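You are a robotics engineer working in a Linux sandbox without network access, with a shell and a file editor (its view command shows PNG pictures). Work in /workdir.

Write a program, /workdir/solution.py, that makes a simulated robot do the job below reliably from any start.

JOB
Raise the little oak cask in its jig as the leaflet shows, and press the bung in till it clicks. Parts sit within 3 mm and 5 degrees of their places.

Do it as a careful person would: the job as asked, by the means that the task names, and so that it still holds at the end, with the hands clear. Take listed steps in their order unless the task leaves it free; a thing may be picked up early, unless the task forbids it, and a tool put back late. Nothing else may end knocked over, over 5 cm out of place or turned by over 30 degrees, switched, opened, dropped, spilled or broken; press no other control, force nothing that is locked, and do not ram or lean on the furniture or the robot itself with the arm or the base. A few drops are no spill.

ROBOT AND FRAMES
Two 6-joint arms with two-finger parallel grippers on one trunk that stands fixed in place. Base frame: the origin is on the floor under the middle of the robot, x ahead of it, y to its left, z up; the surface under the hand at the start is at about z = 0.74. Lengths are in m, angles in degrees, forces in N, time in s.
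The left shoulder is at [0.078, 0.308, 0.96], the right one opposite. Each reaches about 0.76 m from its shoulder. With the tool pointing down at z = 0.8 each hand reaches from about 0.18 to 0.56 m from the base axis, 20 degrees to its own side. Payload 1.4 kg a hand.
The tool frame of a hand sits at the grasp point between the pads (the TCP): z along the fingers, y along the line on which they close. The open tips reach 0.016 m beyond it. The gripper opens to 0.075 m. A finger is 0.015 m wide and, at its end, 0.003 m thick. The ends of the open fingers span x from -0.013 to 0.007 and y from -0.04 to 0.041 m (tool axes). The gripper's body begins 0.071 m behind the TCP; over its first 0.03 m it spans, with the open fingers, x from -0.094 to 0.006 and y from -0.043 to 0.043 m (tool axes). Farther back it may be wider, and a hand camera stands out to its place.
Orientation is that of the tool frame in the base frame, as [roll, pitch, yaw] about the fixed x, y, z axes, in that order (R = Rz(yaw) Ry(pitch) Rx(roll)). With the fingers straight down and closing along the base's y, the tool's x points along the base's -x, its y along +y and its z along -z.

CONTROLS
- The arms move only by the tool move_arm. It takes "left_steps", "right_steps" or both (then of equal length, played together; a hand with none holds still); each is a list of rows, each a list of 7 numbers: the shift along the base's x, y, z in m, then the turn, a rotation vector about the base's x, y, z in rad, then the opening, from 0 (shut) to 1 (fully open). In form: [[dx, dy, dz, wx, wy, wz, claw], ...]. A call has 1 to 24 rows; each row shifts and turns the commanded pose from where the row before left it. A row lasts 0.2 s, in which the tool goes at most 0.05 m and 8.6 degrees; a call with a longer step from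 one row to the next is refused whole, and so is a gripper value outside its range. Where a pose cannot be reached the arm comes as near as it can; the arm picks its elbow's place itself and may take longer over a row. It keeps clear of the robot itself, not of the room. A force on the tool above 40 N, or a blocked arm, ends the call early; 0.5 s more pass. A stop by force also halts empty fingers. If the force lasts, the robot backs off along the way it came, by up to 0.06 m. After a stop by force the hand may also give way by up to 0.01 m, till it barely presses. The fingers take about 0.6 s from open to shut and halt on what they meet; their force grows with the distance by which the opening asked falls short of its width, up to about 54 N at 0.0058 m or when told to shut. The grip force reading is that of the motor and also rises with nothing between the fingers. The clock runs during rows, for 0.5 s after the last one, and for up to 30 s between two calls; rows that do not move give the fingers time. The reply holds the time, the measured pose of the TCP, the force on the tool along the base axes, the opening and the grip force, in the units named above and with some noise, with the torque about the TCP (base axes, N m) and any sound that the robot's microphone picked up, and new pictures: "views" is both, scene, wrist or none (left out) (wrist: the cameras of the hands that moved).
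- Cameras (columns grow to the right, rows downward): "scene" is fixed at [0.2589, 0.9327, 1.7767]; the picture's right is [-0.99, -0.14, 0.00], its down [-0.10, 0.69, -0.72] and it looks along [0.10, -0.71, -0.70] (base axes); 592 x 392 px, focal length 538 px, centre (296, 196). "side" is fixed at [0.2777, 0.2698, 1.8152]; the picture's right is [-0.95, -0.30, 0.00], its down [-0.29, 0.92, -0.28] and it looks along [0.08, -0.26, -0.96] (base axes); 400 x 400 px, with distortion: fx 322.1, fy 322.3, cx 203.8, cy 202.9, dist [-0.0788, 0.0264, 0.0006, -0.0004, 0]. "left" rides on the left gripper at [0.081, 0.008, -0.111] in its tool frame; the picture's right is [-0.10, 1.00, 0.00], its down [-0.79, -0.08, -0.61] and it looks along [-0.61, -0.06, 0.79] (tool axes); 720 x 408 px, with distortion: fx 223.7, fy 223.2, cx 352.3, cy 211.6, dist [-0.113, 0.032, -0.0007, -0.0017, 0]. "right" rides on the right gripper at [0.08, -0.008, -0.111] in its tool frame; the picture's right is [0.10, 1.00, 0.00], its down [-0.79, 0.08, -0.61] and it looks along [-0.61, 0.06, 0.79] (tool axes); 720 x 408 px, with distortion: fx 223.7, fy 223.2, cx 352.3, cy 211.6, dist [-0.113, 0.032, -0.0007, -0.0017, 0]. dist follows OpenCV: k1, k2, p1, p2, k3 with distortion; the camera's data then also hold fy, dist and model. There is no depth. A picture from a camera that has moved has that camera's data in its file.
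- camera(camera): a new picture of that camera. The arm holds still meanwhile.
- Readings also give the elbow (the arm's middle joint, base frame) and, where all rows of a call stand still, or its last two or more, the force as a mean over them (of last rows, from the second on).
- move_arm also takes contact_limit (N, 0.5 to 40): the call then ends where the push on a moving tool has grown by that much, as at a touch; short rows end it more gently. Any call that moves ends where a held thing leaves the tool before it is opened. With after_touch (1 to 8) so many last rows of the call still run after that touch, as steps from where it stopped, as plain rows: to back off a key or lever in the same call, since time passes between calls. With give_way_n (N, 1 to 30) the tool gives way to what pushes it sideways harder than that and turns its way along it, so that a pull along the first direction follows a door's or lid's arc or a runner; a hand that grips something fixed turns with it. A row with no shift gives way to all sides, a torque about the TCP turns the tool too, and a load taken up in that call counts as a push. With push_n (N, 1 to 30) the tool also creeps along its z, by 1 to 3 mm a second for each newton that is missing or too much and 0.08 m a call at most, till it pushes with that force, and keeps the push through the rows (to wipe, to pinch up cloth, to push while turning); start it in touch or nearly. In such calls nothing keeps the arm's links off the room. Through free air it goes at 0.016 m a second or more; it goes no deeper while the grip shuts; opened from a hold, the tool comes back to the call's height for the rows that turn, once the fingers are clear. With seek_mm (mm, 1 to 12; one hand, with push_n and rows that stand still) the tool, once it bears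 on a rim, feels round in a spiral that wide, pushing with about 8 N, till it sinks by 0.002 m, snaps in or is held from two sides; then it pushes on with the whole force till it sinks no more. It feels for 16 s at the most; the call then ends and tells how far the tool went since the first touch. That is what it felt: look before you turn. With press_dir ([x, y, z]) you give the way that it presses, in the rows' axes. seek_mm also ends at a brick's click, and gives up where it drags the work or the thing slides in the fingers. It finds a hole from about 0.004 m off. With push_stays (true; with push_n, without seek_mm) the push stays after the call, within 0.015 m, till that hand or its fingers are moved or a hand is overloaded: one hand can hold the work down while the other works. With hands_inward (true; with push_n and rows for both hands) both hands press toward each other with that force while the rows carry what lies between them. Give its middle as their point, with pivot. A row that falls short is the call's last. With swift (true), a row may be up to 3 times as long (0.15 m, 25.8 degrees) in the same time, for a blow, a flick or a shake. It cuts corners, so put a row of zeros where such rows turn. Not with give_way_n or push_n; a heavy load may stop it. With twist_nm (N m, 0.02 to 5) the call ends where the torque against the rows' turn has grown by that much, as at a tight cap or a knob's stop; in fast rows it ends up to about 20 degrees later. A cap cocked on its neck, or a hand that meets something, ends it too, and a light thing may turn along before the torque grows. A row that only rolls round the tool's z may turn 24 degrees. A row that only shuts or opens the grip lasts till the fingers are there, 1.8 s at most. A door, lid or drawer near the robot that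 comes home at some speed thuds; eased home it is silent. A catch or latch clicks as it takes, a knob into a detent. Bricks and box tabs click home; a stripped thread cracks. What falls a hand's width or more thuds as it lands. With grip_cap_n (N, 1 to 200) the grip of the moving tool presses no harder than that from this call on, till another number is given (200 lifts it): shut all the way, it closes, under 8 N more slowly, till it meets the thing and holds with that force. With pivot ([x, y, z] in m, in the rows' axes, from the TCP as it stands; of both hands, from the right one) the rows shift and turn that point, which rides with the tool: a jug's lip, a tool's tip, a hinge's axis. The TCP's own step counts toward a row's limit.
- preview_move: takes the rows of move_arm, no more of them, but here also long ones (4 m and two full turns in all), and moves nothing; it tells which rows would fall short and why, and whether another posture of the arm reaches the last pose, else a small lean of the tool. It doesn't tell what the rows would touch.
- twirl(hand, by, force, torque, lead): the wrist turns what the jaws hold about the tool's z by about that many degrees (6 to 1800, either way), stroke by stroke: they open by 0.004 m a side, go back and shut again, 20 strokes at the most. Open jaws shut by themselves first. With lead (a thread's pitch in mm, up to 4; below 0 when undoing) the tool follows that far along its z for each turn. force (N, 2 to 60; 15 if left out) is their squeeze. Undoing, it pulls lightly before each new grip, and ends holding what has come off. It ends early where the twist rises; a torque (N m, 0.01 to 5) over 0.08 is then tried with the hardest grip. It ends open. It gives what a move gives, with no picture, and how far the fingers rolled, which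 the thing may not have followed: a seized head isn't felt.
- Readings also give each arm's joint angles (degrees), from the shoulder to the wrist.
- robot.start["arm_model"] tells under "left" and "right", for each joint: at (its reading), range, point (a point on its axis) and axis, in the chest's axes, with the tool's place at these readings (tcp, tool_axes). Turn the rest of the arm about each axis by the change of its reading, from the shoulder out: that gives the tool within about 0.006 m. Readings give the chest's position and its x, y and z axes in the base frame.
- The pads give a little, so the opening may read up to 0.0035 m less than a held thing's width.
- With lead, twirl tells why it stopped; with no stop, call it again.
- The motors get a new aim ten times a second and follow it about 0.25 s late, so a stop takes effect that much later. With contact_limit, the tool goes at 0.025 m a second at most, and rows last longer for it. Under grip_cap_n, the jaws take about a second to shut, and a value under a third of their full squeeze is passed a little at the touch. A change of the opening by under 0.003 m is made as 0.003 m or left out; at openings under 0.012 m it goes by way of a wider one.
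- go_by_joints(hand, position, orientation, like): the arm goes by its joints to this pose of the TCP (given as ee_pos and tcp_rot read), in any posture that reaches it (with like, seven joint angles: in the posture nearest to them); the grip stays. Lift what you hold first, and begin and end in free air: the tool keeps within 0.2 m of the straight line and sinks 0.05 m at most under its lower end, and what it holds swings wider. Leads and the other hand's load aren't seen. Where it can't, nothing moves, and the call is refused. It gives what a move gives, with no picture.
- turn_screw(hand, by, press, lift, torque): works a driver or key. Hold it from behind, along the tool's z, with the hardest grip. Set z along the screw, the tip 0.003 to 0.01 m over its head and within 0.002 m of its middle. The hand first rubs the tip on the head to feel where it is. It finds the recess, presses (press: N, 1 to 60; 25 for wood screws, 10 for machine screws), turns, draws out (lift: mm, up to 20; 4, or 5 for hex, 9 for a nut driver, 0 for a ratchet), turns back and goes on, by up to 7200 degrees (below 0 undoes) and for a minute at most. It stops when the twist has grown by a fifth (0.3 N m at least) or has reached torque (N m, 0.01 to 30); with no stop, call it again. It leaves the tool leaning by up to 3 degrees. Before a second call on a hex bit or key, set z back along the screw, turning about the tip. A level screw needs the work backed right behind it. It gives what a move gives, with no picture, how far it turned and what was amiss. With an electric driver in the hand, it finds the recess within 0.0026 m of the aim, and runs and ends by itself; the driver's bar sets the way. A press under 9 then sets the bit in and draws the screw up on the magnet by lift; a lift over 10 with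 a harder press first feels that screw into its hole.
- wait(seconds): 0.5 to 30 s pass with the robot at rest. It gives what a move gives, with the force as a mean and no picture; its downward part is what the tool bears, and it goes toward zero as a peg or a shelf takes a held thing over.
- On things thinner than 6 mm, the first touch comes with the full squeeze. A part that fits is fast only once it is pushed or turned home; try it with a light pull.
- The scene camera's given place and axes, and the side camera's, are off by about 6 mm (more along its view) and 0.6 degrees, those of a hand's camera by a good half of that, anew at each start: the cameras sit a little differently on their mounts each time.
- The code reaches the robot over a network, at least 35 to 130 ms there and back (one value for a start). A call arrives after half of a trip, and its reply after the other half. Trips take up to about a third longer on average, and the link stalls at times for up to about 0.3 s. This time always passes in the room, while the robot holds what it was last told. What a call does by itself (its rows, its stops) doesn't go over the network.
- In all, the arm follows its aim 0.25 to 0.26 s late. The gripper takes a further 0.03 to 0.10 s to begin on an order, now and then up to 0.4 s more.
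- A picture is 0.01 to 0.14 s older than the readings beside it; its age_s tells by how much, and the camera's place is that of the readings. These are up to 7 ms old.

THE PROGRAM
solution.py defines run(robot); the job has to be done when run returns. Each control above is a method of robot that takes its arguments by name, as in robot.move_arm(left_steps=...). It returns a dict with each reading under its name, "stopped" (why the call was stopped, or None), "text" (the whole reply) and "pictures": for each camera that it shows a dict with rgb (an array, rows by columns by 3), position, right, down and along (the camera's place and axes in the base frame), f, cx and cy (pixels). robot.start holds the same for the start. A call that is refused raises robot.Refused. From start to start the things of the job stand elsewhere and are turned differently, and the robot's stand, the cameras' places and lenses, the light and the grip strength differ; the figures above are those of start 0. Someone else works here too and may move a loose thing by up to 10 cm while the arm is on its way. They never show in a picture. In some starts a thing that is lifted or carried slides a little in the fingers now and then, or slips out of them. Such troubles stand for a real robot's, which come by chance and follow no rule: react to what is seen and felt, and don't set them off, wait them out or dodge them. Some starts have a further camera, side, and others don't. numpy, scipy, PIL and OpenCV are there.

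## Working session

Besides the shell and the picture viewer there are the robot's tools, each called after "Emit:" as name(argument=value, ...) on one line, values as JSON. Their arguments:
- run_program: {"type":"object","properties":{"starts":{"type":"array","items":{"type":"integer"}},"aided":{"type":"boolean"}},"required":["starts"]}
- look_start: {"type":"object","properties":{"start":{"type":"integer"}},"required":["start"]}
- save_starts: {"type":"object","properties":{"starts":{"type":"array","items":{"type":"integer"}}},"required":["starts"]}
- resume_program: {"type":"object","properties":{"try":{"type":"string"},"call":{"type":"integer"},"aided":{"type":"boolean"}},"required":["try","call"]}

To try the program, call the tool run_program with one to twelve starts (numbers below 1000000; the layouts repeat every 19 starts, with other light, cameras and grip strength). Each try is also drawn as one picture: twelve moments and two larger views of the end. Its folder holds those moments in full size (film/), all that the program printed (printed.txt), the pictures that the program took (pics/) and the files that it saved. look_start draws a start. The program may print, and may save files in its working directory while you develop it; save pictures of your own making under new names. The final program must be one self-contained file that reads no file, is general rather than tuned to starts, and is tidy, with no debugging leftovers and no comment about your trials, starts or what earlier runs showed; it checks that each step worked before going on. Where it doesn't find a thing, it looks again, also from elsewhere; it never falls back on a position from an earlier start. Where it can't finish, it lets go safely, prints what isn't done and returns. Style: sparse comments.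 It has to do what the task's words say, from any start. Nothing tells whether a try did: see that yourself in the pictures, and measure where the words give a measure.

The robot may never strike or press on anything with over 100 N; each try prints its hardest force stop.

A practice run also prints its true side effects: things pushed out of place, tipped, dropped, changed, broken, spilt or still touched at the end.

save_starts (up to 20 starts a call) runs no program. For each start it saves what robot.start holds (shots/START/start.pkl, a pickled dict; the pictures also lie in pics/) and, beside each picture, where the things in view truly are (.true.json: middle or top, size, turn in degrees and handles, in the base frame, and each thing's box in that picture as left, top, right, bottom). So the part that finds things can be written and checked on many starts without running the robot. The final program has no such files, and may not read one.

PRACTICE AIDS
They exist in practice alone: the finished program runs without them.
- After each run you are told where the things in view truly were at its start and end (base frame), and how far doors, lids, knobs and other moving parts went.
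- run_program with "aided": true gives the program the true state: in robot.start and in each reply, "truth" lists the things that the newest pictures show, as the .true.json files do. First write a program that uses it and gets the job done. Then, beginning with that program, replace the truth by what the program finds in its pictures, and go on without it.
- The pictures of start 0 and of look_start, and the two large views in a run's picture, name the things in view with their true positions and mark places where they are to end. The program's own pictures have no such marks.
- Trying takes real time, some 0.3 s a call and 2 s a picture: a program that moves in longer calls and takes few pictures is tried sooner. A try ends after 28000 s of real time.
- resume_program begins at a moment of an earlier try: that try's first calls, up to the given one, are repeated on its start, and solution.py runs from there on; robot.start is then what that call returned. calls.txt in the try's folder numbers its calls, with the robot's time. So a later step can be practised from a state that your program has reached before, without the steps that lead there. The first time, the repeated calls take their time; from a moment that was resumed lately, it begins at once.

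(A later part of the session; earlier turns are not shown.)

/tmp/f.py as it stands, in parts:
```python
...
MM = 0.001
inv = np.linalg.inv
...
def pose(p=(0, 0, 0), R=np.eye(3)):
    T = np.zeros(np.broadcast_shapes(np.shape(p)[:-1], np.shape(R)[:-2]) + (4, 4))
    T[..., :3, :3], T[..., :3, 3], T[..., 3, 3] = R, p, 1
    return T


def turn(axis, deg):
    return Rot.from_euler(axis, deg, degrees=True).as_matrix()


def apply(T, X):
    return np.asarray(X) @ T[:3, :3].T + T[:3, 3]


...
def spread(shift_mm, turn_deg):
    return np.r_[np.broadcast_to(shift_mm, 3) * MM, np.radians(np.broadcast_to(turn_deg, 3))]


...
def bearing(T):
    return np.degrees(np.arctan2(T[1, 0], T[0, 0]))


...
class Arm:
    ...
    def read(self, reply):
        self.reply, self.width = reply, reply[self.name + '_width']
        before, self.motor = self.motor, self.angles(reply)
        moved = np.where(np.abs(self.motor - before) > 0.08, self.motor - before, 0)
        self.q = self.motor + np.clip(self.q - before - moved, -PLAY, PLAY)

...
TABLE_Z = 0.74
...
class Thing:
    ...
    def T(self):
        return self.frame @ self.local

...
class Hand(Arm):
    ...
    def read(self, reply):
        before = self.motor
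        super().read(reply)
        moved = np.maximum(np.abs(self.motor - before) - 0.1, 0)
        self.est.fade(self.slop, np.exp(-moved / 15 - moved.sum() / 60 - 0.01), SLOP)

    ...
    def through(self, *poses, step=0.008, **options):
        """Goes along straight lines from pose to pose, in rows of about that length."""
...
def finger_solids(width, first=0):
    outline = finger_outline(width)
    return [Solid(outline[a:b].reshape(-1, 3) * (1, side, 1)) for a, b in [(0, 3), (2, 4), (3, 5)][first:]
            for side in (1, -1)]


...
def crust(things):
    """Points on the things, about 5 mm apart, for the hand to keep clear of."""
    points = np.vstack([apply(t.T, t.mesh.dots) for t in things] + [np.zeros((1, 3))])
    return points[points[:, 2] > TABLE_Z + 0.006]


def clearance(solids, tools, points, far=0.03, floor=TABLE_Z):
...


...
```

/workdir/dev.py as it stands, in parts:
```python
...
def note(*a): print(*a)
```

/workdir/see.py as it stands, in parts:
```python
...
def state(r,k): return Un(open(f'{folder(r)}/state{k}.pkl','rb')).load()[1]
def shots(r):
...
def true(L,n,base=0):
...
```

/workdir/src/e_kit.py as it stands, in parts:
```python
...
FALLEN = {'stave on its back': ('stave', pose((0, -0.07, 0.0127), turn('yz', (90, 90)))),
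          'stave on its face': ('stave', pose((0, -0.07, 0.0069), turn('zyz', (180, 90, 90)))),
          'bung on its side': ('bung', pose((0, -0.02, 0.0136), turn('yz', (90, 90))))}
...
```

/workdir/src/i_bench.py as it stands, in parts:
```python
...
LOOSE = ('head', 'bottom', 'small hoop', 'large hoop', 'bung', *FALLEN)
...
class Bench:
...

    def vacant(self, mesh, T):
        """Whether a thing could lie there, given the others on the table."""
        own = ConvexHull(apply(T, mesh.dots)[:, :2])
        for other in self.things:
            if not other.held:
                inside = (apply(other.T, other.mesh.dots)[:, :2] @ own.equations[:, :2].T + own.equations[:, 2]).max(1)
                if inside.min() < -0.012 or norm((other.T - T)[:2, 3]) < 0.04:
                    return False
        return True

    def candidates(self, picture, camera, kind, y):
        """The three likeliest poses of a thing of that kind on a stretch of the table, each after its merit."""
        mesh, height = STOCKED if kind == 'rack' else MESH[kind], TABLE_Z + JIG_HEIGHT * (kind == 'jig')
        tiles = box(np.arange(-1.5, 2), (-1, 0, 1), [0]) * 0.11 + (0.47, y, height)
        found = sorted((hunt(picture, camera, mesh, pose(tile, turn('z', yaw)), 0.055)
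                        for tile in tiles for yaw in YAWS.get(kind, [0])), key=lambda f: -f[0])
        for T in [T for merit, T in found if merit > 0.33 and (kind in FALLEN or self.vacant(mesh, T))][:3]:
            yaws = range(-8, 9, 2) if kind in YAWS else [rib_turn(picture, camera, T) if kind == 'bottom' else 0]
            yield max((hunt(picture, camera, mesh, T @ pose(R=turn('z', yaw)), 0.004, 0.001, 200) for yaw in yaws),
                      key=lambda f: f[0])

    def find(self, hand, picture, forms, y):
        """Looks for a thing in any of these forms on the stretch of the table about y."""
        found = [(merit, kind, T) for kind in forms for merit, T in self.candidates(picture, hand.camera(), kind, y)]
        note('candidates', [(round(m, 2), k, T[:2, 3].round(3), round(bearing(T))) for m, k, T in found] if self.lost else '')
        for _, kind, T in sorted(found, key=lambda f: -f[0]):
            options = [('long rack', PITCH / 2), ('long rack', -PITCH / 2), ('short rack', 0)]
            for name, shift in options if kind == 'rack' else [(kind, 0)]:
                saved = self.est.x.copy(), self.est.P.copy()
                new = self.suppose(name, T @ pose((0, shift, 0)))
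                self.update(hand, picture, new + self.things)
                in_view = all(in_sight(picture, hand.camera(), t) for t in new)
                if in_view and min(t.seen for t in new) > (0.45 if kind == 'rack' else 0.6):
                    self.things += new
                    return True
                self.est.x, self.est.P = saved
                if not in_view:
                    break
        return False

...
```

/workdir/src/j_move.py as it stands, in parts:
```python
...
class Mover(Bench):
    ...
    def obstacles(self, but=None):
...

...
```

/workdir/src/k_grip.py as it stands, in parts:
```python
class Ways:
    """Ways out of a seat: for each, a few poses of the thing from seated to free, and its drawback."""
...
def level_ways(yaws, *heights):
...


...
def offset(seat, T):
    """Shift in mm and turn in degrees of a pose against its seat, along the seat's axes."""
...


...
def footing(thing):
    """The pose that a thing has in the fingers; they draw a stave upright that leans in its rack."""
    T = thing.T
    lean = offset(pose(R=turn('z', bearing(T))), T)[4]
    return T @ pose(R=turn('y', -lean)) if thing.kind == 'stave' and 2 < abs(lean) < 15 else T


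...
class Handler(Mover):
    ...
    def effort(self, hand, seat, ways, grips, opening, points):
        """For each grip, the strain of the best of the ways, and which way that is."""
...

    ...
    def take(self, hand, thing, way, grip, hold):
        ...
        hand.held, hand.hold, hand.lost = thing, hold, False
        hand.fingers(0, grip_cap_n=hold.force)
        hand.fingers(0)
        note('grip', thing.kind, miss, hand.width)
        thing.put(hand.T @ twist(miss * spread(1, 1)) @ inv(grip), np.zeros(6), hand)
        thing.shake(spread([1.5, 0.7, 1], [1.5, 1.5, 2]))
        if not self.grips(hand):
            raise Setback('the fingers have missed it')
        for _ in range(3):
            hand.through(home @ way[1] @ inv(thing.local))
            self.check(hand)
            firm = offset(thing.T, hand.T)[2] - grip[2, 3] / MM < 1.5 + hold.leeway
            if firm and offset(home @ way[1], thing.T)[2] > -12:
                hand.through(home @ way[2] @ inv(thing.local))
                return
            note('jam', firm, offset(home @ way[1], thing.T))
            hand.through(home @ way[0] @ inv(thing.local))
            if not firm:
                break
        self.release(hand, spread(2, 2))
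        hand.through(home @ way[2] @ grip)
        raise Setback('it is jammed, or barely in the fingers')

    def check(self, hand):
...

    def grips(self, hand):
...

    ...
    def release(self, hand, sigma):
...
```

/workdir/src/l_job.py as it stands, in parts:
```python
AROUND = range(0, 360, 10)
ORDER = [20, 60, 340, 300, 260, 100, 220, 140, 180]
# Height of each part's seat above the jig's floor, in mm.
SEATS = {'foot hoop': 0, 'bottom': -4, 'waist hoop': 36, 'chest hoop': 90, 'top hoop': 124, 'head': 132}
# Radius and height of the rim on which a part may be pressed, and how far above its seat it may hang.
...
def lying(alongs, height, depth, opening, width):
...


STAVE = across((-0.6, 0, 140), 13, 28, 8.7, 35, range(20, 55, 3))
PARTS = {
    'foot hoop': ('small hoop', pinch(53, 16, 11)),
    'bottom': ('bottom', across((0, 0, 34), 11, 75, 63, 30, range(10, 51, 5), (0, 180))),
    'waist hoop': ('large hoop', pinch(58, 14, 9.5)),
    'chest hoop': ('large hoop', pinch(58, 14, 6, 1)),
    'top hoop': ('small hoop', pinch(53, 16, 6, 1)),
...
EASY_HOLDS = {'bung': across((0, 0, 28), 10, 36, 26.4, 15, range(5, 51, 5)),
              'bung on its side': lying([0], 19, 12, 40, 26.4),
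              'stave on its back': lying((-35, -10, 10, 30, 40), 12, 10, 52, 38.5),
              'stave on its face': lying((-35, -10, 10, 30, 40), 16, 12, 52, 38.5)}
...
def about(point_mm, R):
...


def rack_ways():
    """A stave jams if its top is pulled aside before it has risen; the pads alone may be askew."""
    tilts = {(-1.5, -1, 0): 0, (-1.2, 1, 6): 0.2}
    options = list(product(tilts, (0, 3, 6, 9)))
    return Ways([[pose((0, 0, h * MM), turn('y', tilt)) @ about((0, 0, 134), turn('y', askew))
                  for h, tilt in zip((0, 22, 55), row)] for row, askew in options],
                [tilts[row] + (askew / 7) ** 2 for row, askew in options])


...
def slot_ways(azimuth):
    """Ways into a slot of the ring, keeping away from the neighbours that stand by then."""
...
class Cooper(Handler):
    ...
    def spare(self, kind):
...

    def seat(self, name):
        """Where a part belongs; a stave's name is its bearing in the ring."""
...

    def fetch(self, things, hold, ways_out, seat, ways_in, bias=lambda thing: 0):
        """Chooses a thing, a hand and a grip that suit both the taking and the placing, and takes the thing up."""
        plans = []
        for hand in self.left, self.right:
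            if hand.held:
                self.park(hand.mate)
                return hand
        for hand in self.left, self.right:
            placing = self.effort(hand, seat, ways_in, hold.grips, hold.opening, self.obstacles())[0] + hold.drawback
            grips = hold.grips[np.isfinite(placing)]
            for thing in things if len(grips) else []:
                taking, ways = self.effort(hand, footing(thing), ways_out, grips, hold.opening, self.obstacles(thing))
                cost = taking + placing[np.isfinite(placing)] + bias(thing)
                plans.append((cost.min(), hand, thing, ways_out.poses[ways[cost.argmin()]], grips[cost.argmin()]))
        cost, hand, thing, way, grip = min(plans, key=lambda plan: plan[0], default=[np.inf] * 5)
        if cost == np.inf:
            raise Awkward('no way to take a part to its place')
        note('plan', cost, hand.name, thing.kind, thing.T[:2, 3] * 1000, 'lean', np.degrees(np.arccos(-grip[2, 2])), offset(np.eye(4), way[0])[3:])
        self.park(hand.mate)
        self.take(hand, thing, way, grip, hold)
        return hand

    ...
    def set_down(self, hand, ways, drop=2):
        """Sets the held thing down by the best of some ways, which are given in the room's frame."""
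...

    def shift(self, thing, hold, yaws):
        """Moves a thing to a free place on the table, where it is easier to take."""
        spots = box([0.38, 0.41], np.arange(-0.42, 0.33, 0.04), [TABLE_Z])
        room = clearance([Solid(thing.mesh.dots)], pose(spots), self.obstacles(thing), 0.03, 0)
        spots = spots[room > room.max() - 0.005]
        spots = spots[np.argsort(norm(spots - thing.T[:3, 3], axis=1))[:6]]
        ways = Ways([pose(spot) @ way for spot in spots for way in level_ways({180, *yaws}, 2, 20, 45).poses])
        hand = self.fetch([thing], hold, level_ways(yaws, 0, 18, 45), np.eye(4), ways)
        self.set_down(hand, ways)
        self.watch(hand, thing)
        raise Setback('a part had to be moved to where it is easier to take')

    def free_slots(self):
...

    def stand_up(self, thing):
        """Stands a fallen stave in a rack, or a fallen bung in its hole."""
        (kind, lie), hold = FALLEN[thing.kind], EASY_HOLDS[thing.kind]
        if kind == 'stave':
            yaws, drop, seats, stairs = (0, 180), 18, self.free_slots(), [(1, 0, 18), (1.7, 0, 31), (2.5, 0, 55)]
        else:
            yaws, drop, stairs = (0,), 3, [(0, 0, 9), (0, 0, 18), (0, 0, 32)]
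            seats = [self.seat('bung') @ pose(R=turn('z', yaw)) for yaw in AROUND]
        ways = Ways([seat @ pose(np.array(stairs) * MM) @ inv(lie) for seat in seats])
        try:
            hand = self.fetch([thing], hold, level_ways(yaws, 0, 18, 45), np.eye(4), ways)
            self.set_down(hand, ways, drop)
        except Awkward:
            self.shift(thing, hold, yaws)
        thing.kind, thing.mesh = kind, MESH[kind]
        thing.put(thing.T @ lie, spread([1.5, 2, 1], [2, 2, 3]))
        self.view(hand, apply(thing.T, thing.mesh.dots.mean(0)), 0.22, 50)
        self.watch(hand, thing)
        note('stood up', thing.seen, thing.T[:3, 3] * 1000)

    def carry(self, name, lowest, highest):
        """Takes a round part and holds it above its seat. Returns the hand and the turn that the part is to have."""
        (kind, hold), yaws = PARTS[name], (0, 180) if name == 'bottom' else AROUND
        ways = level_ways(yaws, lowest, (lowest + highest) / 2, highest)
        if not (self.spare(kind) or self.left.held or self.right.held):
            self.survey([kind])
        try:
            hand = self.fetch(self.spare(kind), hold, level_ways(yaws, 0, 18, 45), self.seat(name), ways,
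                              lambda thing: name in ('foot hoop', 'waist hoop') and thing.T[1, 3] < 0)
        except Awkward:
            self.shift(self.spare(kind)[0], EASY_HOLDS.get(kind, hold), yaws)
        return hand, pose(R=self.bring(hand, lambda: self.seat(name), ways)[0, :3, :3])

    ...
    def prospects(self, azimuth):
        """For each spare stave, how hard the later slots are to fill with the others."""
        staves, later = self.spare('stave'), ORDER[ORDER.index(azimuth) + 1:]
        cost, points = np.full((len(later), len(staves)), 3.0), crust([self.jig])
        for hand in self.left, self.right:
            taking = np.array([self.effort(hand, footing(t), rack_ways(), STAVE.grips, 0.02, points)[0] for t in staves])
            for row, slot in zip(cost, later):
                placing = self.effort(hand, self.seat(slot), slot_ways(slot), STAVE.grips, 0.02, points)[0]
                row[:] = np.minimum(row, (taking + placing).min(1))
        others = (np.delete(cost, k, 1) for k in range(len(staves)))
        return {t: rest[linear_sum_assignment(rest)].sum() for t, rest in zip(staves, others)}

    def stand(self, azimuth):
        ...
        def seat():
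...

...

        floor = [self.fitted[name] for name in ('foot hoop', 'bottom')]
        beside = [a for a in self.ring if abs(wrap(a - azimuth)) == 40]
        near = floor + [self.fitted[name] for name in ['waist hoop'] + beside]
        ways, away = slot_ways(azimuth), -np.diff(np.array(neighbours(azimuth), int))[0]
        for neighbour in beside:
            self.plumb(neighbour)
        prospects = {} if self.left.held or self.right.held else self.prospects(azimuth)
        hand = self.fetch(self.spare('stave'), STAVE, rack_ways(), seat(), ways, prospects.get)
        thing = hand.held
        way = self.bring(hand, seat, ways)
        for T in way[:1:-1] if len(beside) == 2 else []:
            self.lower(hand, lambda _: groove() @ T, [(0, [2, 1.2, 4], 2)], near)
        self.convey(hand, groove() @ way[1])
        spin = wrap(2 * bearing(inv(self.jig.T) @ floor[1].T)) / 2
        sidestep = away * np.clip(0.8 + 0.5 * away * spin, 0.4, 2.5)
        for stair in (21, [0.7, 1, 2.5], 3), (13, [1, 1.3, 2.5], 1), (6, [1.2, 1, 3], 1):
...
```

View /workdir/v/b.png

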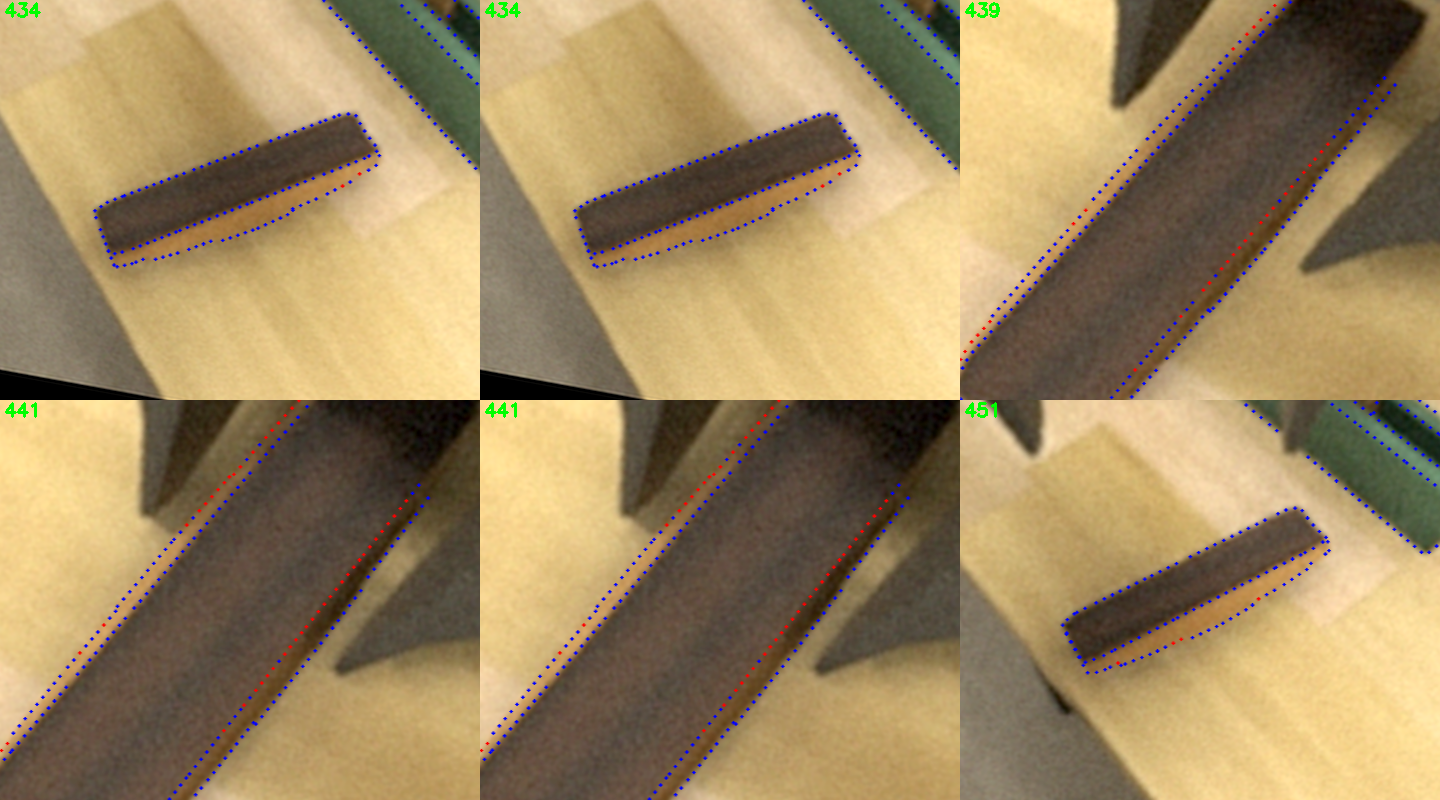

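View /workdir/v/a.png

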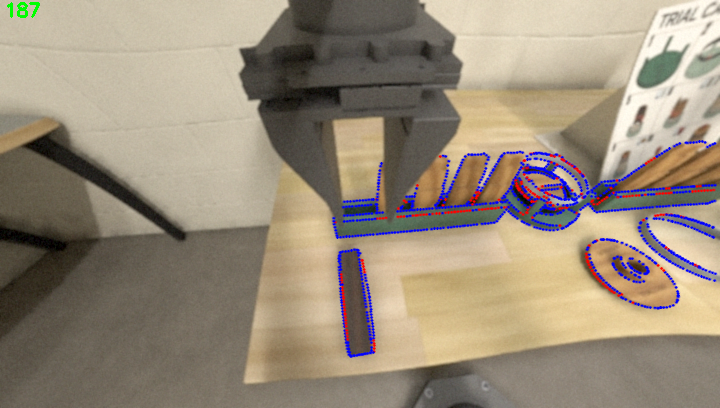

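```bash
cd /workdir; export OMP_NUM_THREADS=1; cat > t38.py <<'EOF'
from see import *
np.set_printoptions(precision=2,suppress=True,linewidth=250)
r=sys.argv[1];job=state(r,99);S,L,N=shots(r)
t=[t for t in job.things if t.kind in FALLEN][0];hold=EASY_HOLDS[t.kind]
print(t.kind,offset(np.eye(4),t.T),t.seen,t.shown)
n=max(S)
for x in true(L,n):
    if 'stave' in x['name'] and x['centre'][2]<.8: print(x)
ways=level_ways((0,180),0,18,45)
for hand in job.left,job.right:
    print(hand.name,job.effort(hand,footing(t),ways,hold.grips,hold.opening,job.obstacles(t))[0].reshape(5,-1))
    tools=footing(t)@ways.poses[:,0,None]@hold.grips
    print(tools[...,2,3].min(),clearance(finger_solids(hold.opening),tools,job.obstacles(t),.005).reshape(2,5,-1)*1000)
EOF
python3 t38.py 031_start1;python3 t38.py 031_start6 | head -8;python3 t38.py 031_start5 | head -3;python3 t38.py 031_start2 | head -3;python3 t38.py 031_start4 | head -3
```

```text
stave on its back [384.88 321.29 739.1   -4.54   3.53  93.27] 0.7871063696751673 161
{'name': 'oak stave', 'centre': [0.387, 0.323, 0.75], 'size': [0.041, 0.019, 0.14], 'yaw': -87.0, 'tilt': 92, 'foot_top_z': [0.736, 0.763]}
left [[inf inf inf inf inf inf inf inf]
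 [inf inf inf inf inf inf inf inf]
 [inf inf inf inf inf inf inf inf]
 [inf inf inf inf inf inf inf inf]
 [inf inf inf inf inf inf inf inf]]
0.7564481285509073 [[[-1.1  -1.14 -1.17 -1.18 -1.11 -1.13 -1.15 -1.17]
  [-1.31 -1.35 -1.38 -1.4  -1.33 -1.35 -1.37 -1.39]
  [-1.48 -1.53 -1.55 -1.57 -1.5  -1.52 -1.54 -1.56]
  [-1.65 -1.7  -1.72 -1.74 -1.67 -1.69 -1.71 -1.73]
  [-1.74 -1.78 -1.81 -1.82 -1.76 -1.78 -1.8  -1.81]]

 [[-1.84 -1.8  -1.77 -1.85 -1.83 -1.81 -1.79 -1.77]
  [-1.63 -1.59 -1.56 -1.64 -1.61 -1.59 -1.57 -1.56]
  [-1.46 -1.42 -1.39 -1.47 -1.44 -1.42 -1.4  -1.38]
  [-1.29 -5.84 -1.22 -1.29 -1.27 -1.25 -1.23 -1.21]
  [-1.2  -5.85 -1.13 -1.21 -1.19 -1.17 -1.15 -1.13]]]
right [[inf inf inf inf inf inf inf inf]
 [inf inf inf inf inf inf inf inf]
 [inf inf inf inf inf inf inf inf]
 [inf inf inf inf inf inf inf inf]
 [inf inf inf inf inf inf inf inf]]
0.7564481285509073 [[[-1.1  -1.14 -1.17 -1.18 -1.11 -1.13 -1.15 -1.17]
  [-1.31 -1.35 -1.38 -1.4  -1.33 -1.35 -1.37 -1.39]
  [-1.48 -1.53 -1.55 -1.57 -1.5  -1.52 -1.54 -1.56]
  [-1.65 -1.7  -1.72 -1.74 -1.67 -1.69 -1.71 -1.73]
  [-1.74 -1.78 -1.81 -1.82 -1.76 -1.78 -1.8  -1.81]]

 [[-1.84 -1.8  -1.77 -1.85 -1.83 -1.81 -1.79 -1.77]
  [-1.63 -1.59 -1.56 -1.64 -1.61 -1.59 -1.57 -1.56]
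  [-1.46 -1.42 -1.39 -1.47 -1.44 -1.42 -1.4  -1.38]
  [-1.29 -5.84 -1.22 -1.29 -1.27 -1.25 -1.23 -1.21]
  [-1.2  -5.85 -1.13 -1.21 -1.19 -1.17 -1.15 -1.13]]]
stave on its back [378.37 115.28 739.27  -4.15   3.45  79.3 ] 0.9612191460115629 109
{'name': 'oak stave', 'centre': [0.379, 0.119, 0.75], 'size': [0.041, 0.019, 0.14], 'yaw': -101.0, 'tilt': 92, 'foot_top_z': [0.736, 0.763]}
left [[inf inf inf inf inf inf inf inf]
 [inf inf inf inf inf inf inf inf]
 [inf inf inf inf inf inf inf inf]
 [inf inf inf inf inf inf inf inf]
 [inf inf inf inf inf inf inf inf]]
0.7563413092040985 [[[-0.48 -0.57 -0.61 -0.64 -0.52 -0.55 -0.59 -0.62]
stave on its back [ 443.89 -319.06  737.07    2.7     1.6     5.12] 0.925506466746201 95
{'name': 'oak stave', 'centre': [0.438, -0.32, 0.755], 'size': [0.041, 0.019, 0.14], 'yaw': 11.0, 'tilt': 102, 'foot_top_z': [0.73, 0.78]}
left [[inf inf inf inf inf inf inf inf]
stave on its back [ 491.39 -307.36  740.14    0.32    0.28    0.52] 0.605341381440087 56
{'name': 'oak stave', 'centre': [-0.047, 0.321, 0.01], 'size': [0.041, 0.019, 0.14], 'yaw': 135.0, 'tilt': 90, 'foot_top_z': [0.0, 0.019]}
left [[inf inf inf inf inf inf inf inf]
stave on its back [ 496.49 -228.5   740.12   -1.03    0.     -0.46] 0.6257792804013212 69
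{'name': 'oak stave', 'centre': [0.285, 0.844, 0.01], 'size': [0.041, 0.019, 0.14], 'yaw': 137.0, 'tilt': 92, 'foot_top_z': [-0.004, 0.023]}
left [[inf inf inf inf inf inf inf inf]
```

```bash
cd /workdir; cat src/f_track.py; sed -n 150,235p src/d_mesh.py
```

```text
def at_origin(p):
    """Turns a shift and turn about the point p into the same motion about the origin."""
    A = np.eye(6)
    A[:3, 3:] = np.cross(p, np.eye(3)).T
    return A


def both(R):
    return np.kron(np.eye(2), R)


class Filter:
    """Everything that is estimated, as one vector with its covariance."""

    def __init__(self):
        self.x, self.P = np.zeros(0), np.zeros((0, 0))

    def add(self, sigma):
        n, k = len(self.x), len(sigma)
        self.x, self.P = np.pad(self.x, (0, k)), np.pad(self.P, (0, k))
        self.reset(slice(n, n + k), sigma)
        return slice(n, n + k)

    def reset(self, at, sigma, follows=0):
        """Begins some values anew; their errors may follow those of the others."""
        A = np.eye(len(self.x))
        A[at] = follows
        self.x[at], self.P = 0, A @ self.P @ A.T
        self.loosen(at, sigma)

    def loosen(self, at, sigma):
        self.P[at, at] += np.diag(np.square(sigma))

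    def fade(self, at, keep, sigma):
        self.x[at] *= keep
        self.P[at] *= keep[:, None]
        self.P[:, at] *= keep
        self.loosen(at, sigma * np.sqrt(1 - keep ** 2))


class Thing:
    """A part or fixture. Its pose is kept in the frame of what carries it: a hand, the jig or else the room."""

    def __init__(self, est, kind, T, sigma):
        self.est, self.kind, self.mesh = est, kind, MESH[kind]
        self.rest, self.carrier, self.play, self.at = T, None, None, est.add(sigma)
        self.seen, self.shown = 0.0, 0

    @property
    def held(self):
        return isinstance(self.carrier, Arm)

    @property
    def hidden(self):
        return self.shown < 10

    @property
    def frame(self):
        return self.carrier.T if self.carrier else np.eye(4)

    @property
    def local(self):
        return nudge(self.rest, self.est.x[self.at])

    @property
    def T(self):
        return self.frame @ self.local

    def put(self, T, sigma, carrier=None, follows=None):
        """Sets the pose; its error may follow the motion of something in the room."""
        A = 0 if follows is None else inv(at_origin(T[:3, 3])) @ follows
        self.carrier, self.play = carrier, None
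        self.rest = inv(self.frame) @ T
        self.est.reset(self.at, sigma, A)

    def seat(self, T, play, carrier):
        """Takes it to lie in a seat, which it can leave only by the given play."""
        self.put(T, play, carrier)
        self.play = play

    def shake(self, sigma):
        """Allows for its having moved: about its origin, or while it is held about the pads and the tool's axes."""
        B = at_origin(-self.local[:3, 3] * self.held) * sigma
        self.est.P[self.at, self.at] += B @ B.T

    def stir(self):
        """Allows for what it may have done between two pictures."""
        if self.play is not None:
            self.est.fade(self.at, np.full(6, 0.9), self.play)
        else:
            self.shake(spread(0.15, 0.3) if self.held else spread([0.4, 0.4, 0.1], 0.3))

    def motion(self):
        J = self.carrier.motion() if self.carrier else np.zeros((6, len(self.est.x)))
        J[:, self.at] = at_origin(self.T[:3, 3]) @ both(self.frame[:3, :3])
        return J


class Fingers:
    kind = 'fingers'

    def __init__(self, hand):
        self.mesh, self.T, self.motion = hand_mesh(hand.width), hand.tool(), hand.motion


def pixel_gradient(lens, camera, points, T):
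    """How far each edge point moves along its normal for a small motion of its body."""
    X = apply(T, points['X'])
    P = apply(inv(camera), X)
    uv = lens.pixels(P)
    G = np.stack([((lens.pixels(P + 1e-6 * e) - uv) * points['normal']).sum(1) for e in camera[:3, :3]], 1) / 1e-6
    return np.c_[G, np.cross(X, G)], ((uv - points['uv']) * points['normal']).sum(1)


def suit(tone, uv, normal, step, beside):
    return likeness(sample(tone, uv + beside * normal) - sample(tone, uv - beside * normal), step).mean(-1)


def hunt(picture, camera, mesh, start, half, step=0.003, few=50):
    """The best shift of a mesh on a level plane, up to half each way, and how well it suits the picture there."""
    points = Scene(picture.lens, camera, [(mesh, start)]).outline(0)
    if len(points['X']) < 12:
        return 0.0, start
    points = select(points, np.linspace(0, len(points['X']) - 1, few).astype(int))
    span = np.arange(-half, half + step / 2, step)
    shifts = box(span, span, [0])
    X = apply(inv(camera) @ start, points['X']) + (shifts @ camera[:3, :3])[:, None]
    merit = suit(picture.tone, picture.lens.pixels(X.astype('f4')), points['normal'], points['step'], 2)
    return merit.max(), pose(shifts[merit.argmax()]) @ start


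def search(est, hand, picture, things, others=()):
    """Moves the estimate, as far as the first thing's place is in doubt, to where the edges suit the picture best."""
    camera, rng = hand.camera(), np.random.default_rng(0)
    scene = Scene(picture.lens, camera, [(b.mesh, b.T) for b in list(things) + list(others)])
    motions = [thing.motion() - hand.camera_motion() for thing in things]
    w, U = np.linalg.eigh(motions[0] @ est.P @ motions[0].T)
    basis = est.P @ motions[0].T @ U / np.sqrt(w + 1e-12)
    found = []
    for i, (thing, J) in enumerate(zip(things, motions)):
        points = scene.outline(i, 4.0)
        X = apply(thing.T, points['X'])
        shifts = [J[:3] @ b + np.cross(J[3:] @ b, X) for b in basis.T]
        found.append((apply(inv(camera), X), np.stack(shifts, 1) @ camera[:3, :3], points['normal'], points['step']))
    X, shifts, normal, step = map(np.concatenate, zip(*found))
    if len(X) < 10:
        return 0.0
    tries, width = np.zeros((1, 6)), 1.3
    for count, beside, few in ((3000, 4, 120), (1200, 3, 200), (600, 2, 300), (300, 1.5, 300)):
        k = slice(None, None, len(X) // few + 1)
        tries = np.r_[tries, tries[rng.integers(len(tries), size=count)] + width * rng.normal(size=(count, 6))]
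        uv = picture.lens.pixels(X[k] + np.tensordot(tries, shifts[k], (1, 1)))
        tone = cv2.GaussianBlur(picture.tone, (0, 0), beside / 3)
        merit = suit(tone, uv, normal[k], step[k], beside) - 0.002 * (tries ** 2).sum(1)
        tries, width = tries[np.argsort(-merit)[:count // 60]], width * 0.35
    est.x = est.x + basis @ tries[0]
    return merit.max()


def align(est, hand, picture, things, others=(), rough=False):
    """Corrects the estimate so that the things' edges lie on the picture's; the others only hide them."""
    x0, P = est.x.copy(), est.P
    if rough:
        search(est, hand, picture, things, others)
    for limit in (7, 4, 2.5, 2):
        bodies = list(things) + list(others)
        camera = hand.camera()
        scene = Scene(picture.lens, camera, [(b.mesh, b.T) for b in bodies])
        found, widest = [], 0
        for i, thing in enumerate(things):
            points = scene.outline(i)
            thing.points, thing.shown, thing.seen = points, len(points['X']), 0.0
            if thing.shown > 5:
                J = thing.motion() - hand.camera_motion()
                G = pixel_gradient(picture.lens, camera, points, thing.T)[0]
                doubt = np.sqrt(np.percentile(np.einsum('ni,ij,nj->n', G, J @ P @ J.T, G), 80))
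                reach = min(limit, 2 + 2.5 * doubt)
                offset, suits = picture.edges(points, reach)
                thing.seen = np.average(np.minimum(2 * suits, 1) * (np.abs(offset) < 1.3), weights=points['border'] + 0.1)
                found.append((thing, J, G, offset, suits * np.where(points['lone'], 1, 0.3), reach))
        step, total = np.zeros(len(x0)), np.zeros_like(P)
        for scale in (0.7, 0.4, 0.3):
            total, pull = np.zeros_like(P), np.zeros(len(x0))
            for thing, J, G, offset, weight, reach in found:
                w = weight / (1 + ((offset - G @ (J @ step)) / (scale * reach)) ** 2) ** 2 / (0.5 + 0.15 * reach) ** 2
                A = at_origin(thing.T[:3, 3]) * spread(0.12, 0.1)
                H = G.T @ (G * w[:, None])
                soften = inv(np.eye(6) + H @ A @ A.T)
                total += J.T @ soften @ H @ J
                pull += J.T @ soften @ G.T @ (w * offset)
            step = np.linalg.solve(np.eye(len(x0)) + P @ total, P @ pull + x0 - est.x)
        est.x = est.x + step
    after = np.linalg.solve(np.eye(len(x0)) + P @ total, P)
    est.P = (after + after.T) / 2
            i = i[hit][far_first]
            depth[i], face[i] = z[far_first], j[hit][far_first]
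        return depth, face

    def outline(self, index, spacing=3.0):
        """Points on the visible edges of one mesh, with the step in colour to be expected across each."""
        mesh, C = self.placed[index]
        front = self.front[index][mesh.EF]
        edges = np.flatnonzero((front[:, 0] != front[:, 1]) | (front.all(1) & mesh.drawn))
        ends = apply(C, mesh.V[mesh.E[edges]])
        uv = self.lens.pixels(ends)
        ok = (ends[..., 2].min(1) > 0.015) & self.lens.inside(uv, -80).all(1)
        edges, uv = edges[ok], uv[ok]
        length = np.r_[0, np.cumsum(norm(uv[:, 1] - uv[:, 0], axis=1))]
        at = np.arange(spacing / 2, length[-1], spacing)
        k = np.searchsorted(length, at) - 1
        edge, t = edges[k], ((at - length[k]) / (length[k + 1] - length[k]))[:, None]
        a, b = mesh.V[mesh.E[edge].T]
        X = a + (b - a) * t
        P = apply(C, X)
        uv = self.lens.pixels(P)
        d = self.lens.pixels(apply(C, X + (b - a) * 0.01)) - uv
        normal = d[:, ::-1] * [1, -1] / (norm(d, axis=1)[:, None] + 1e-12)
        ok = self.lens.inside(uv, 4)
        ok[ok] = self.cast(P[ok] / P[ok, 2:])[0] > P[ok, 2] - 4e-4
        rise = apply(self.camera, P)[:, 2] - self.camera[2, 3]
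        high = self.camera[2, 3] + rise - TABLE_Z > -0.07 * rise / norm(P, axis=1)
        out = select(dict(X=X, uv=uv, normal=normal, high=high, edge=edge, t=t), ok)
        beside = out['uv'][:, None] + out['normal'][:, None] * np.array([[-2.6], [-0.7], [0.7], [2.6]])
        face = self.cast(self.lens.rays(beside))[1].reshape(-1, 4)
        stuff = self.stuff[face]
        shade = SHADE[stuff] * (np.maximum(self.up[face], -0.2)[..., None] - 1)
        backdrop = ((stuff == TABLE) & out['high'][:, None])[..., None]
        colours = np.array([COLOUR[stuff] + shade * dim + backdrop * behind
                            for dim, behind in zip((1, 0.2, 0.6, 1, 0.2), BACKDROPS)])
        steps = np.einsum('k,vnkc->nvc', [-0.8, -0.2, 0.2, 0.8], colours)
        share = np.einsum('nkc,nc->nk', np.diff(colours[0], axis=1), steps[:, 0])
        rival = np.abs(share[:, ::2]).max(1)
        steps = steps @ CONTRAST.T
        out['step'], out['lone'], out['border'] = steps[:, 0], share[:, 1] > 2 * rival, stuff[:, 1] != stuff[:, 2]
        mirrored = steps[:, :1] * np.where((stuff == BLACK).any(1)[:, None, None], (1, 0, 0), 1)
        steps = np.concatenate([steps, mirrored], 1)
        out['steps'] = np.where(norm(steps, axis=2, keepdims=True) > 0.7, steps, steps[:, :1])
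        clear = (share[:, 1] > 0.8 * rival) & (norm(out['step'], axis=1) > 0.7)
        return select(out, clear & (stuff != HIDDEN).all(1))


def select(points, keep):
    return {k: v[keep] for k, v in points.items()}


def sample(image, uv):
    uv = uv.astype('f4')
    return cv2.remap(image, uv[..., 0], uv[..., 1], cv2.INTER_LINEAR, borderMode=cv2.BORDER_REPLICATE)


def likeness(seen, expected):
    """How well steps in colour match the expected ones, from 0 to 1."""
    size = norm(expected, axis=-1)
    along = (seen * expected).sum(-1) / size
    astray = np.sqrt(np.maximum((seen * seen).sum(-1) - along ** 2, 0))
    return np.clip((along - 0.6 * astray) / (0.6 * size), 0, 1)


class Picture:
    def __init__(self, pic):
        self.lens = Lens(pic)
        self.rgb = cv2.GaussianBlur(pic['rgb'].astype('f4'), (0, 0), 0.6)
        self.tone = np.log(self.rgb + 12) @ CONTRAST.T.astype('f4')

    def edges(self, points, reach):
        """Offset along each point's normal to the edge that suits it best, and how well it does."""
        offsets = np.arange(-np.ceil(reach) - 2, np.ceil(reach) + 2.1, 0.5)
        n = points['normal'][:, None]
        uv = points['uv'][:, None] + n * offsets[:, None]
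        rgb = sum(sample(self.rgb, uv + n[..., ::-1] * [s, -s]) for s in (-1, 0, 1)) / 3
        tone = np.log(rgb + 12) @ CONTRAST.T
        suits = likeness((tone[:, 8:] - tone[:, :-8])[:, None], points['steps'][:, :, None]).max(1)
        slope = rgb[:, 2:] - rgb[:, :-2]
        step = rgb[:, 8:] - rgb[:, :-8]
        step /= norm(step, axis=2, keepdims=True) + 1e-6
        a, b, c = ((slope[:, k:slope.shape[1] - 6 + k] * step).sum(2) for k in (2, 3, 4))
        merit = ((b >= a) & (b > c)) * suits * np.sqrt(np.maximum(b, 0)) * np.exp(-(offsets[4:-4] / reach) ** 2)
        k = np.arange(len(merit)), merit.argmax(1)
        fine = 0.25 * (a[k] - c[k]) / np.minimum(a[k] - 2 * b[k] + c[k], -1e-6)
        return offsets[4:-4][k[1]] + np.clip(fine, -0.5, 0.5), suits[k] * (merit[k] > 0)
```

```bash
cd /workdir; export OMP_NUM_THREADS=1; cat > t39.py <<'EOF'
from see import *
np.set_printoptions(precision=1,suppress=True,linewidth=250)
for r in sys.argv[1:]:
  job=state(r,4);staves=sorted(job.spare('stave'),key=lambda t:-t.T[1,3]);points=crust([job.jig])
  print(r,[round(t.T[1,3]*1000) for t in staves])
  for flip in 0,180:
    cost=np.full((9,9),np.inf)
    for hand in job.left,job.right:
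        taking=np.array([job.effort(hand,footing(t)@pose(R=turn('z',flip)),rack_ways(),STAVE.grips,0.02,points)[0] for t in staves])
        for row,slot in zip(cost,ORDER):
            placing=job.effort(hand,job.seat(slot),slot_ways(slot),STAVE.grips,0.02,points)[0]
            row[:]=np.minimum(row,(taking+placing).min(1))
    for s,row in zip(ORDER,cost): print(flip,'%3d'%s,row)
EOF
python3 t39.py 031_start9 031_start5
```

```text
031_start9 [316, 260, 204, 148, 92, -192, -248, -304, -360]
0  20 [2.9 inf inf inf inf inf inf inf inf]
0  60 [1.4 2.7 4.7 1.  0.4 0.4 0.6 1.5 3.6]
0 340 [inf inf inf inf inf 2.  0.8 0.5 0.2]
0 300 [inf inf inf inf inf 0.7 0.4 0.3 0.1]
0 260 [3.  1.3 0.5 0.2 0.1 0.6 0.3 0.3 0.1]
0 100 [1.7 3.1 inf 0.8 0.2 0.1 0.3 0.3 0.7]
0 220 [1.8 1.  0.5 0.2 0.1 2.1 1.5 1.3 1.2]
0 140 [inf inf inf 0.8 0.2 0.1 0.3 0.3 0.4]
0 180 [2.7 1.3 0.5 0.2 0.1 0.1 0.3 0.3 0.3]
180  20 [inf inf inf 0.6 0.5 inf inf inf inf]
180  60 [inf inf inf 0.2 0.1 inf inf inf 0.7]
180 340 [inf inf inf inf 0.2 0.1 0.5 1.7 inf]
180 300 [inf inf inf inf 0.1 0.1 0.3 0.8 inf]
180 260 [inf inf inf inf 0.2 0.1 0.3 0.7 inf]
180 100 [inf inf inf 0.3 0.2 inf inf 1.  0.1]
180 220 [inf inf inf inf inf 1.1 1.3 2.1 inf]
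180 140 [inf inf inf inf inf inf inf 0.6 0.1]
180 180 [inf inf inf inf inf inf inf 0.6 0.1]
031_start5 [311, 255, 199, 143, 87, -197, -252, -308, -364]
0  20 [1.7 3.3 inf inf inf inf inf inf inf]
0  60 [0.7 1.5 2.8 0.8 0.3 0.3 0.6 1.2 2.8]
0 340 [inf inf inf inf inf 2.  0.9 0.5 0.3]
0 300 [inf inf inf inf inf 0.8 0.5 0.3 0.2]
0 260 [1.6 0.7 0.3 0.1 0.1 0.7 0.4 0.3 0.2]
0 100 [1.  1.8 3.2 0.6 0.1 0.1 0.3 0.3 0.6]
0 220 [0.9 0.5 0.3 0.1 0.1 2.9 1.9 1.7 1.6]
0 140 [inf inf inf 0.6 0.1 0.1 0.3 0.3 0.4]
0 180 [1.3 0.6 0.3 0.1 0.1 0.1 0.3 0.3 0.4]
180  20 [inf inf 0.8 0.3 0.2 inf inf inf inf]
180  60 [inf inf 0.6 0.1 0.1 inf inf inf 0.7]
180 340 [inf inf inf inf 0.1 0.1 0.6 2.  inf]
180 300 [inf inf inf inf 0.1 0.1 0.4 1.  inf]
180 260 [inf inf inf inf 0.1 0.1 0.4 0.8 inf]
180 100 [inf inf 0.7 0.2 0.2 inf inf 1.1 0.2]
180 220 [inf inf inf inf inf 1.5 1.8 inf inf]
180 140 [inf inf inf inf inf inf inf 0.8 0.2]
180 180 [inf inf inf inf inf inf inf 0.8 0.2]
```

```bash
cd /workdir; export OMP_NUM_THREADS=1; cp -r src src_old8; python3 - <<'EOF'
import re
def sub(f,a,b,n=1):
    s=open(f).read();assert s.count(a)==n,(f,a,s.count(a));open(f,'w').write(s.replace(a,b))
K,J,B='src/k_grip.py','src/l_job.py','src/i_bench.py'
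sub(K,'''    """The pose that a thing has in the fingers; they draw a stave upright that leans in its rack."""
    T = thing.T
    lean = offset(pose(R=turn('z', bearing(T))), T)[4]
    return T @ pose(R=turn('y', -lean)) if thing.kind == 'stave' and 2 < abs(lean) < 15 else T
''','''    """The pose that a thing has in the fingers; they level a fallen one, and draw a racked stave upright."""
    T = thing.T
    level = pose((*T[:2, 3], TABLE_Z), turn('z', bearing(T)))
    if thing.kind in FALLEN:
        return level
    lean = offset(level, T)[4]
    return T @ pose(R=turn('y', -lean)) if thing.kind == 'stave' and 2 < abs(lean) < 15 else T
''')
sub(K,'''        for _ in range(3):
            hand.through(home @ way[1] @ inv(thing.local))
            self.check(hand)
''','''        lifted = home @ way[1] @ inv(thing.local)
        for _ in range(3):
            hand.through(lifted)
            self.check(hand)
''')
sub(K,'''            note('jam', firm, offset(home @ way[1], thing.T))
            hand.through(home @ way[0] @ inv(thing.local))
            if not firm:
                break
        self.release(hand, spread(2, 2))
''','''            note('jam', firm, offset(home, thing.T))
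            if not firm:
                break
            # It is cocked: bring its top back over its foot.
            lifted = pose(-thing.T[:3, 2] * (1, 1, 0) * grip[2, 3]) @ lifted
        hand.through(home @ way[0] @ inv(thing.local))
        self.release(hand, spread(2, 2))
''')
sub(J,'''def rack_ways():
    """A stave jams if its top is pulled aside before it has risen; the pads alone may be askew."""
    tilts = {(-1.5, -1, 0): 0, (-1.2, 1, 6): 0.2}
    options = list(product(tilts, (0, 3, 6, 9)))
    return Ways([[pose((0, 0, h * MM), turn('y', tilt)) @ about((0, 0, 134), turn('y', askew))
                  for h, tilt in zip((0, 22, 55), row)] for row, askew in options],
                [tilts[row] + (askew / 7) ** 2 for row, askew in options])
''','''def ways_out(thing):
    """Ways to lift a thing. A stave jams if its top is pulled aside before it has risen; the pads may be askew."""
    if thing.kind != 'stave':
        return level_ways(ALIKE.get(thing.kind, AROUND), 0, 18, 45)
    back, tilts = -np.sign(thing.T[0, 0]), {(-1.5, -1, 0): 0, (-1.2, 1, 6): 0.2}
    options = list(product(tilts, (0, 3, 6, 9)))
    return Ways([[pose((0, 0, h * MM), turn('y', back * tilt)) @ about((0, 0, pivot), turn('y', back * askew))
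                  for h, pivot, tilt in zip((0, 22, 55), (134, 180, 134), row)] for row, askew in options],
                [tilts[row] + (askew / 7) ** 2 for row, askew in options])
''')
sub(J,'''AROUND = range(0, 360, 10)
''','''AROUND = range(0, 360, 10)
# The turns at which a part that is not round looks the same.
ALIKE = {'bottom': (0, 180), 'stave on its back': (0, 180), 'stave on its face': (0, 180), 'bung on its side': (0,)}
''')
sub(J,"def fetch(self, things, hold, ways_out, seat, ways_in, bias=lambda thing: 0):","def fetch(self, things, hold, seat, ways_in, bias=lambda thing: 0):")
sub(J,'''                taking, ways = self.effort(hand, footing(thing), ways_out, grips, hold.opening, self.obstacles(thing))
                cost = taking + placing[np.isfinite(placing)] + bias(thing)
                plans.append((cost.min(), hand, thing, ways_out.poses[ways[cost.argmin()]], grips[cost.argmin()]))
''','''                ways = ways_out(thing)
                taking, best = self.effort(hand, footing(thing), ways, grips, hold.opening, self.obstacles(thing))
                cost = taking + placing[np.isfinite(placing)] + bias(thing)
                plans.append((cost.min(), hand, thing, ways.poses[best[cost.argmin()]], grips[cost.argmin()]))
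''')
sub(J,"def shift(self, thing, hold, yaws):","def shift(self, thing, hold):")
sub(J,'''        ways = Ways([pose(spot) @ way for spot in spots for way in level_ways({180, *yaws}, 2, 20, 45).poses])
        hand = self.fetch([thing], hold, level_ways(yaws, 0, 18, 45), np.eye(4), ways)
''','''        yaws = {180, *ALIKE.get(thing.kind, AROUND)}
        ways = Ways([pose(spot) @ way for spot in spots for way in level_ways(yaws, 2, 20, 45).poses])
        hand = self.fetch([thing], hold, np.eye(4), ways)
''')
sub(J,'''            yaws, drop, seats, stairs = (0, 180), 18, self.free_slots(), [(1, 0, 18), (1.7, 0, 31), (2.5, 0, 55)]
        else:
            yaws, drop, stairs = (0,), 3, [(0, 0, 9), (0, 0, 18), (0, 0, 32)]
''','''            drop, stairs, seats = 18, [(1, 0, 18), (1.7, 0, 31), (2.5, 0, 55)], self.free_slots()
        else:
            drop, stairs = 3, [(0, 0, 9), (0, 0, 18), (0, 0, 32)]
''')
sub(J,'''            hand = self.fetch([thing], hold, level_ways(yaws, 0, 18, 45), np.eye(4), ways)
            self.set_down(hand, ways, drop)
        except Awkward:
            self.shift(thing, hold, yaws)
''','''            hand = self.fetch([thing], hold, np.eye(4), ways)
            self.set_down(hand, ways, drop)
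        except Awkward:
            self.shift(thing, hold)
''')
sub(J,'''        (kind, hold), yaws = PARTS[name], (0, 180) if name == 'bottom' else AROUND
        ways = level_ways(yaws, lowest, (lowest + highest) / 2, highest)
''','''        kind, hold = PARTS[name]
        ways = level_ways(ALIKE.get(kind, AROUND), lowest, (lowest + highest) / 2, highest)
''')
sub(J,"hand = self.fetch(self.spare(kind), hold, level_ways(yaws, 0, 18, 45), self.seat(name), ways,","hand = self.fetch(self.spare(kind), hold, self.seat(name), ways,")
sub(J,"EASY_HOLDS.get(kind, hold), yaws)","EASY_HOLDS.get(kind, hold))")
sub(J,"footing(t), rack_ways(), STAVE.grips","footing(t), ways_out(t), STAVE.grips")
sub(J,"self.fetch(self.spare('stave'), STAVE, rack_ways(), seat(), ways, prospects.get)","self.fetch(self.spare('stave'), STAVE, seat(), ways, prospects.get)")
sub(J,"lying((-35, -10, 10, 30, 40), 12, 10, 52, 38.5),","lying((-35, 30, 40), 12, 10.5, 52, 38),")
sub(B,'''    def vacant(self, mesh, T):
        """Whether a thing could lie there, given the others on the table."""
        own = ConvexHull(apply(T, mesh.dots)[:, :2])
        for other in self.things:
            if not other.held:
''','''    def vacant(self, kind, mesh, T):
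        """Whether a thing could lie there, given the others on the table; a fallen one may lie across a loose one."""
        own = ConvexHull(apply(T, mesh.dots)[:, :2])
        for other in self.things:
            if not (other.held or kind in FALLEN and other.kind in LOOSE):
''')
sub(B,"if merit > 0.33 and (kind in FALLEN or self.vacant(mesh, T))][:3]","if merit > 0.33 and self.vacant(kind, mesh, T)][:3]")
sub(B,"[(round(m, 2), k, T[:2, 3].round(3), round(bearing(T))) for m, k, T in found]","['%.2f %s %d %d %d' % (m, k[-4:], *T[:2, 3] * 1000, bearing(T)) for m, k, T in found]")
EOF
cat dev.py | head; sed -i 's/rack_ways(),STAVE/ways_out(t2),STAVE/; s/for t in staves\])/for t2 in [types.SimpleNamespace(kind="stave",T=footing(t)@pose(R=turn("z",flip))) for t in staves]])/; s/footing(t)@pose(R=turn(.z.,flip)),ways/t2.T,ways/; 1a import types' t39.py; python3 t39.py 031_start9 031_start5
```

```text
import glob,pickle,time,json,sys,os
def _load(*names):
    for f in sorted(glob.glob('/workdir/src/*.py')):
        if os.path.basename(f)[0] in names: exec(compile(open(f).read(),f,'exec'),globals())
_load(*os.environ.get('PARTS','abcdefghijklmnopqrs'))
np.set_printoptions(precision=3,suppress=True,linewidth=200)
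def load(i): return pickle.load(open(f'/workdir/shots/{i}/start.pkl','rb'))
def truth(i): return json.load(open(f'/workdir/shots/{i}/pics/000_scene.true.json'))['things']
def pic(path):
    p=json.load(open(path.replace('.png','.json'))); p['rgb']=cv2.imread(path)[...,::-1].copy(); return pTraceback (most recent call last):
  File "/workdir/t39.py", line 6, in <module>
    print(r,[round(t.T[1,3]*1000) for t2 in [types.SimpleNamespace(kind="stave",T=footing(t)@pose(R=turn("z",flip))) for t in staves]])
                                                                                                             ^^^^
NameError: name 'flip' is not defined
```

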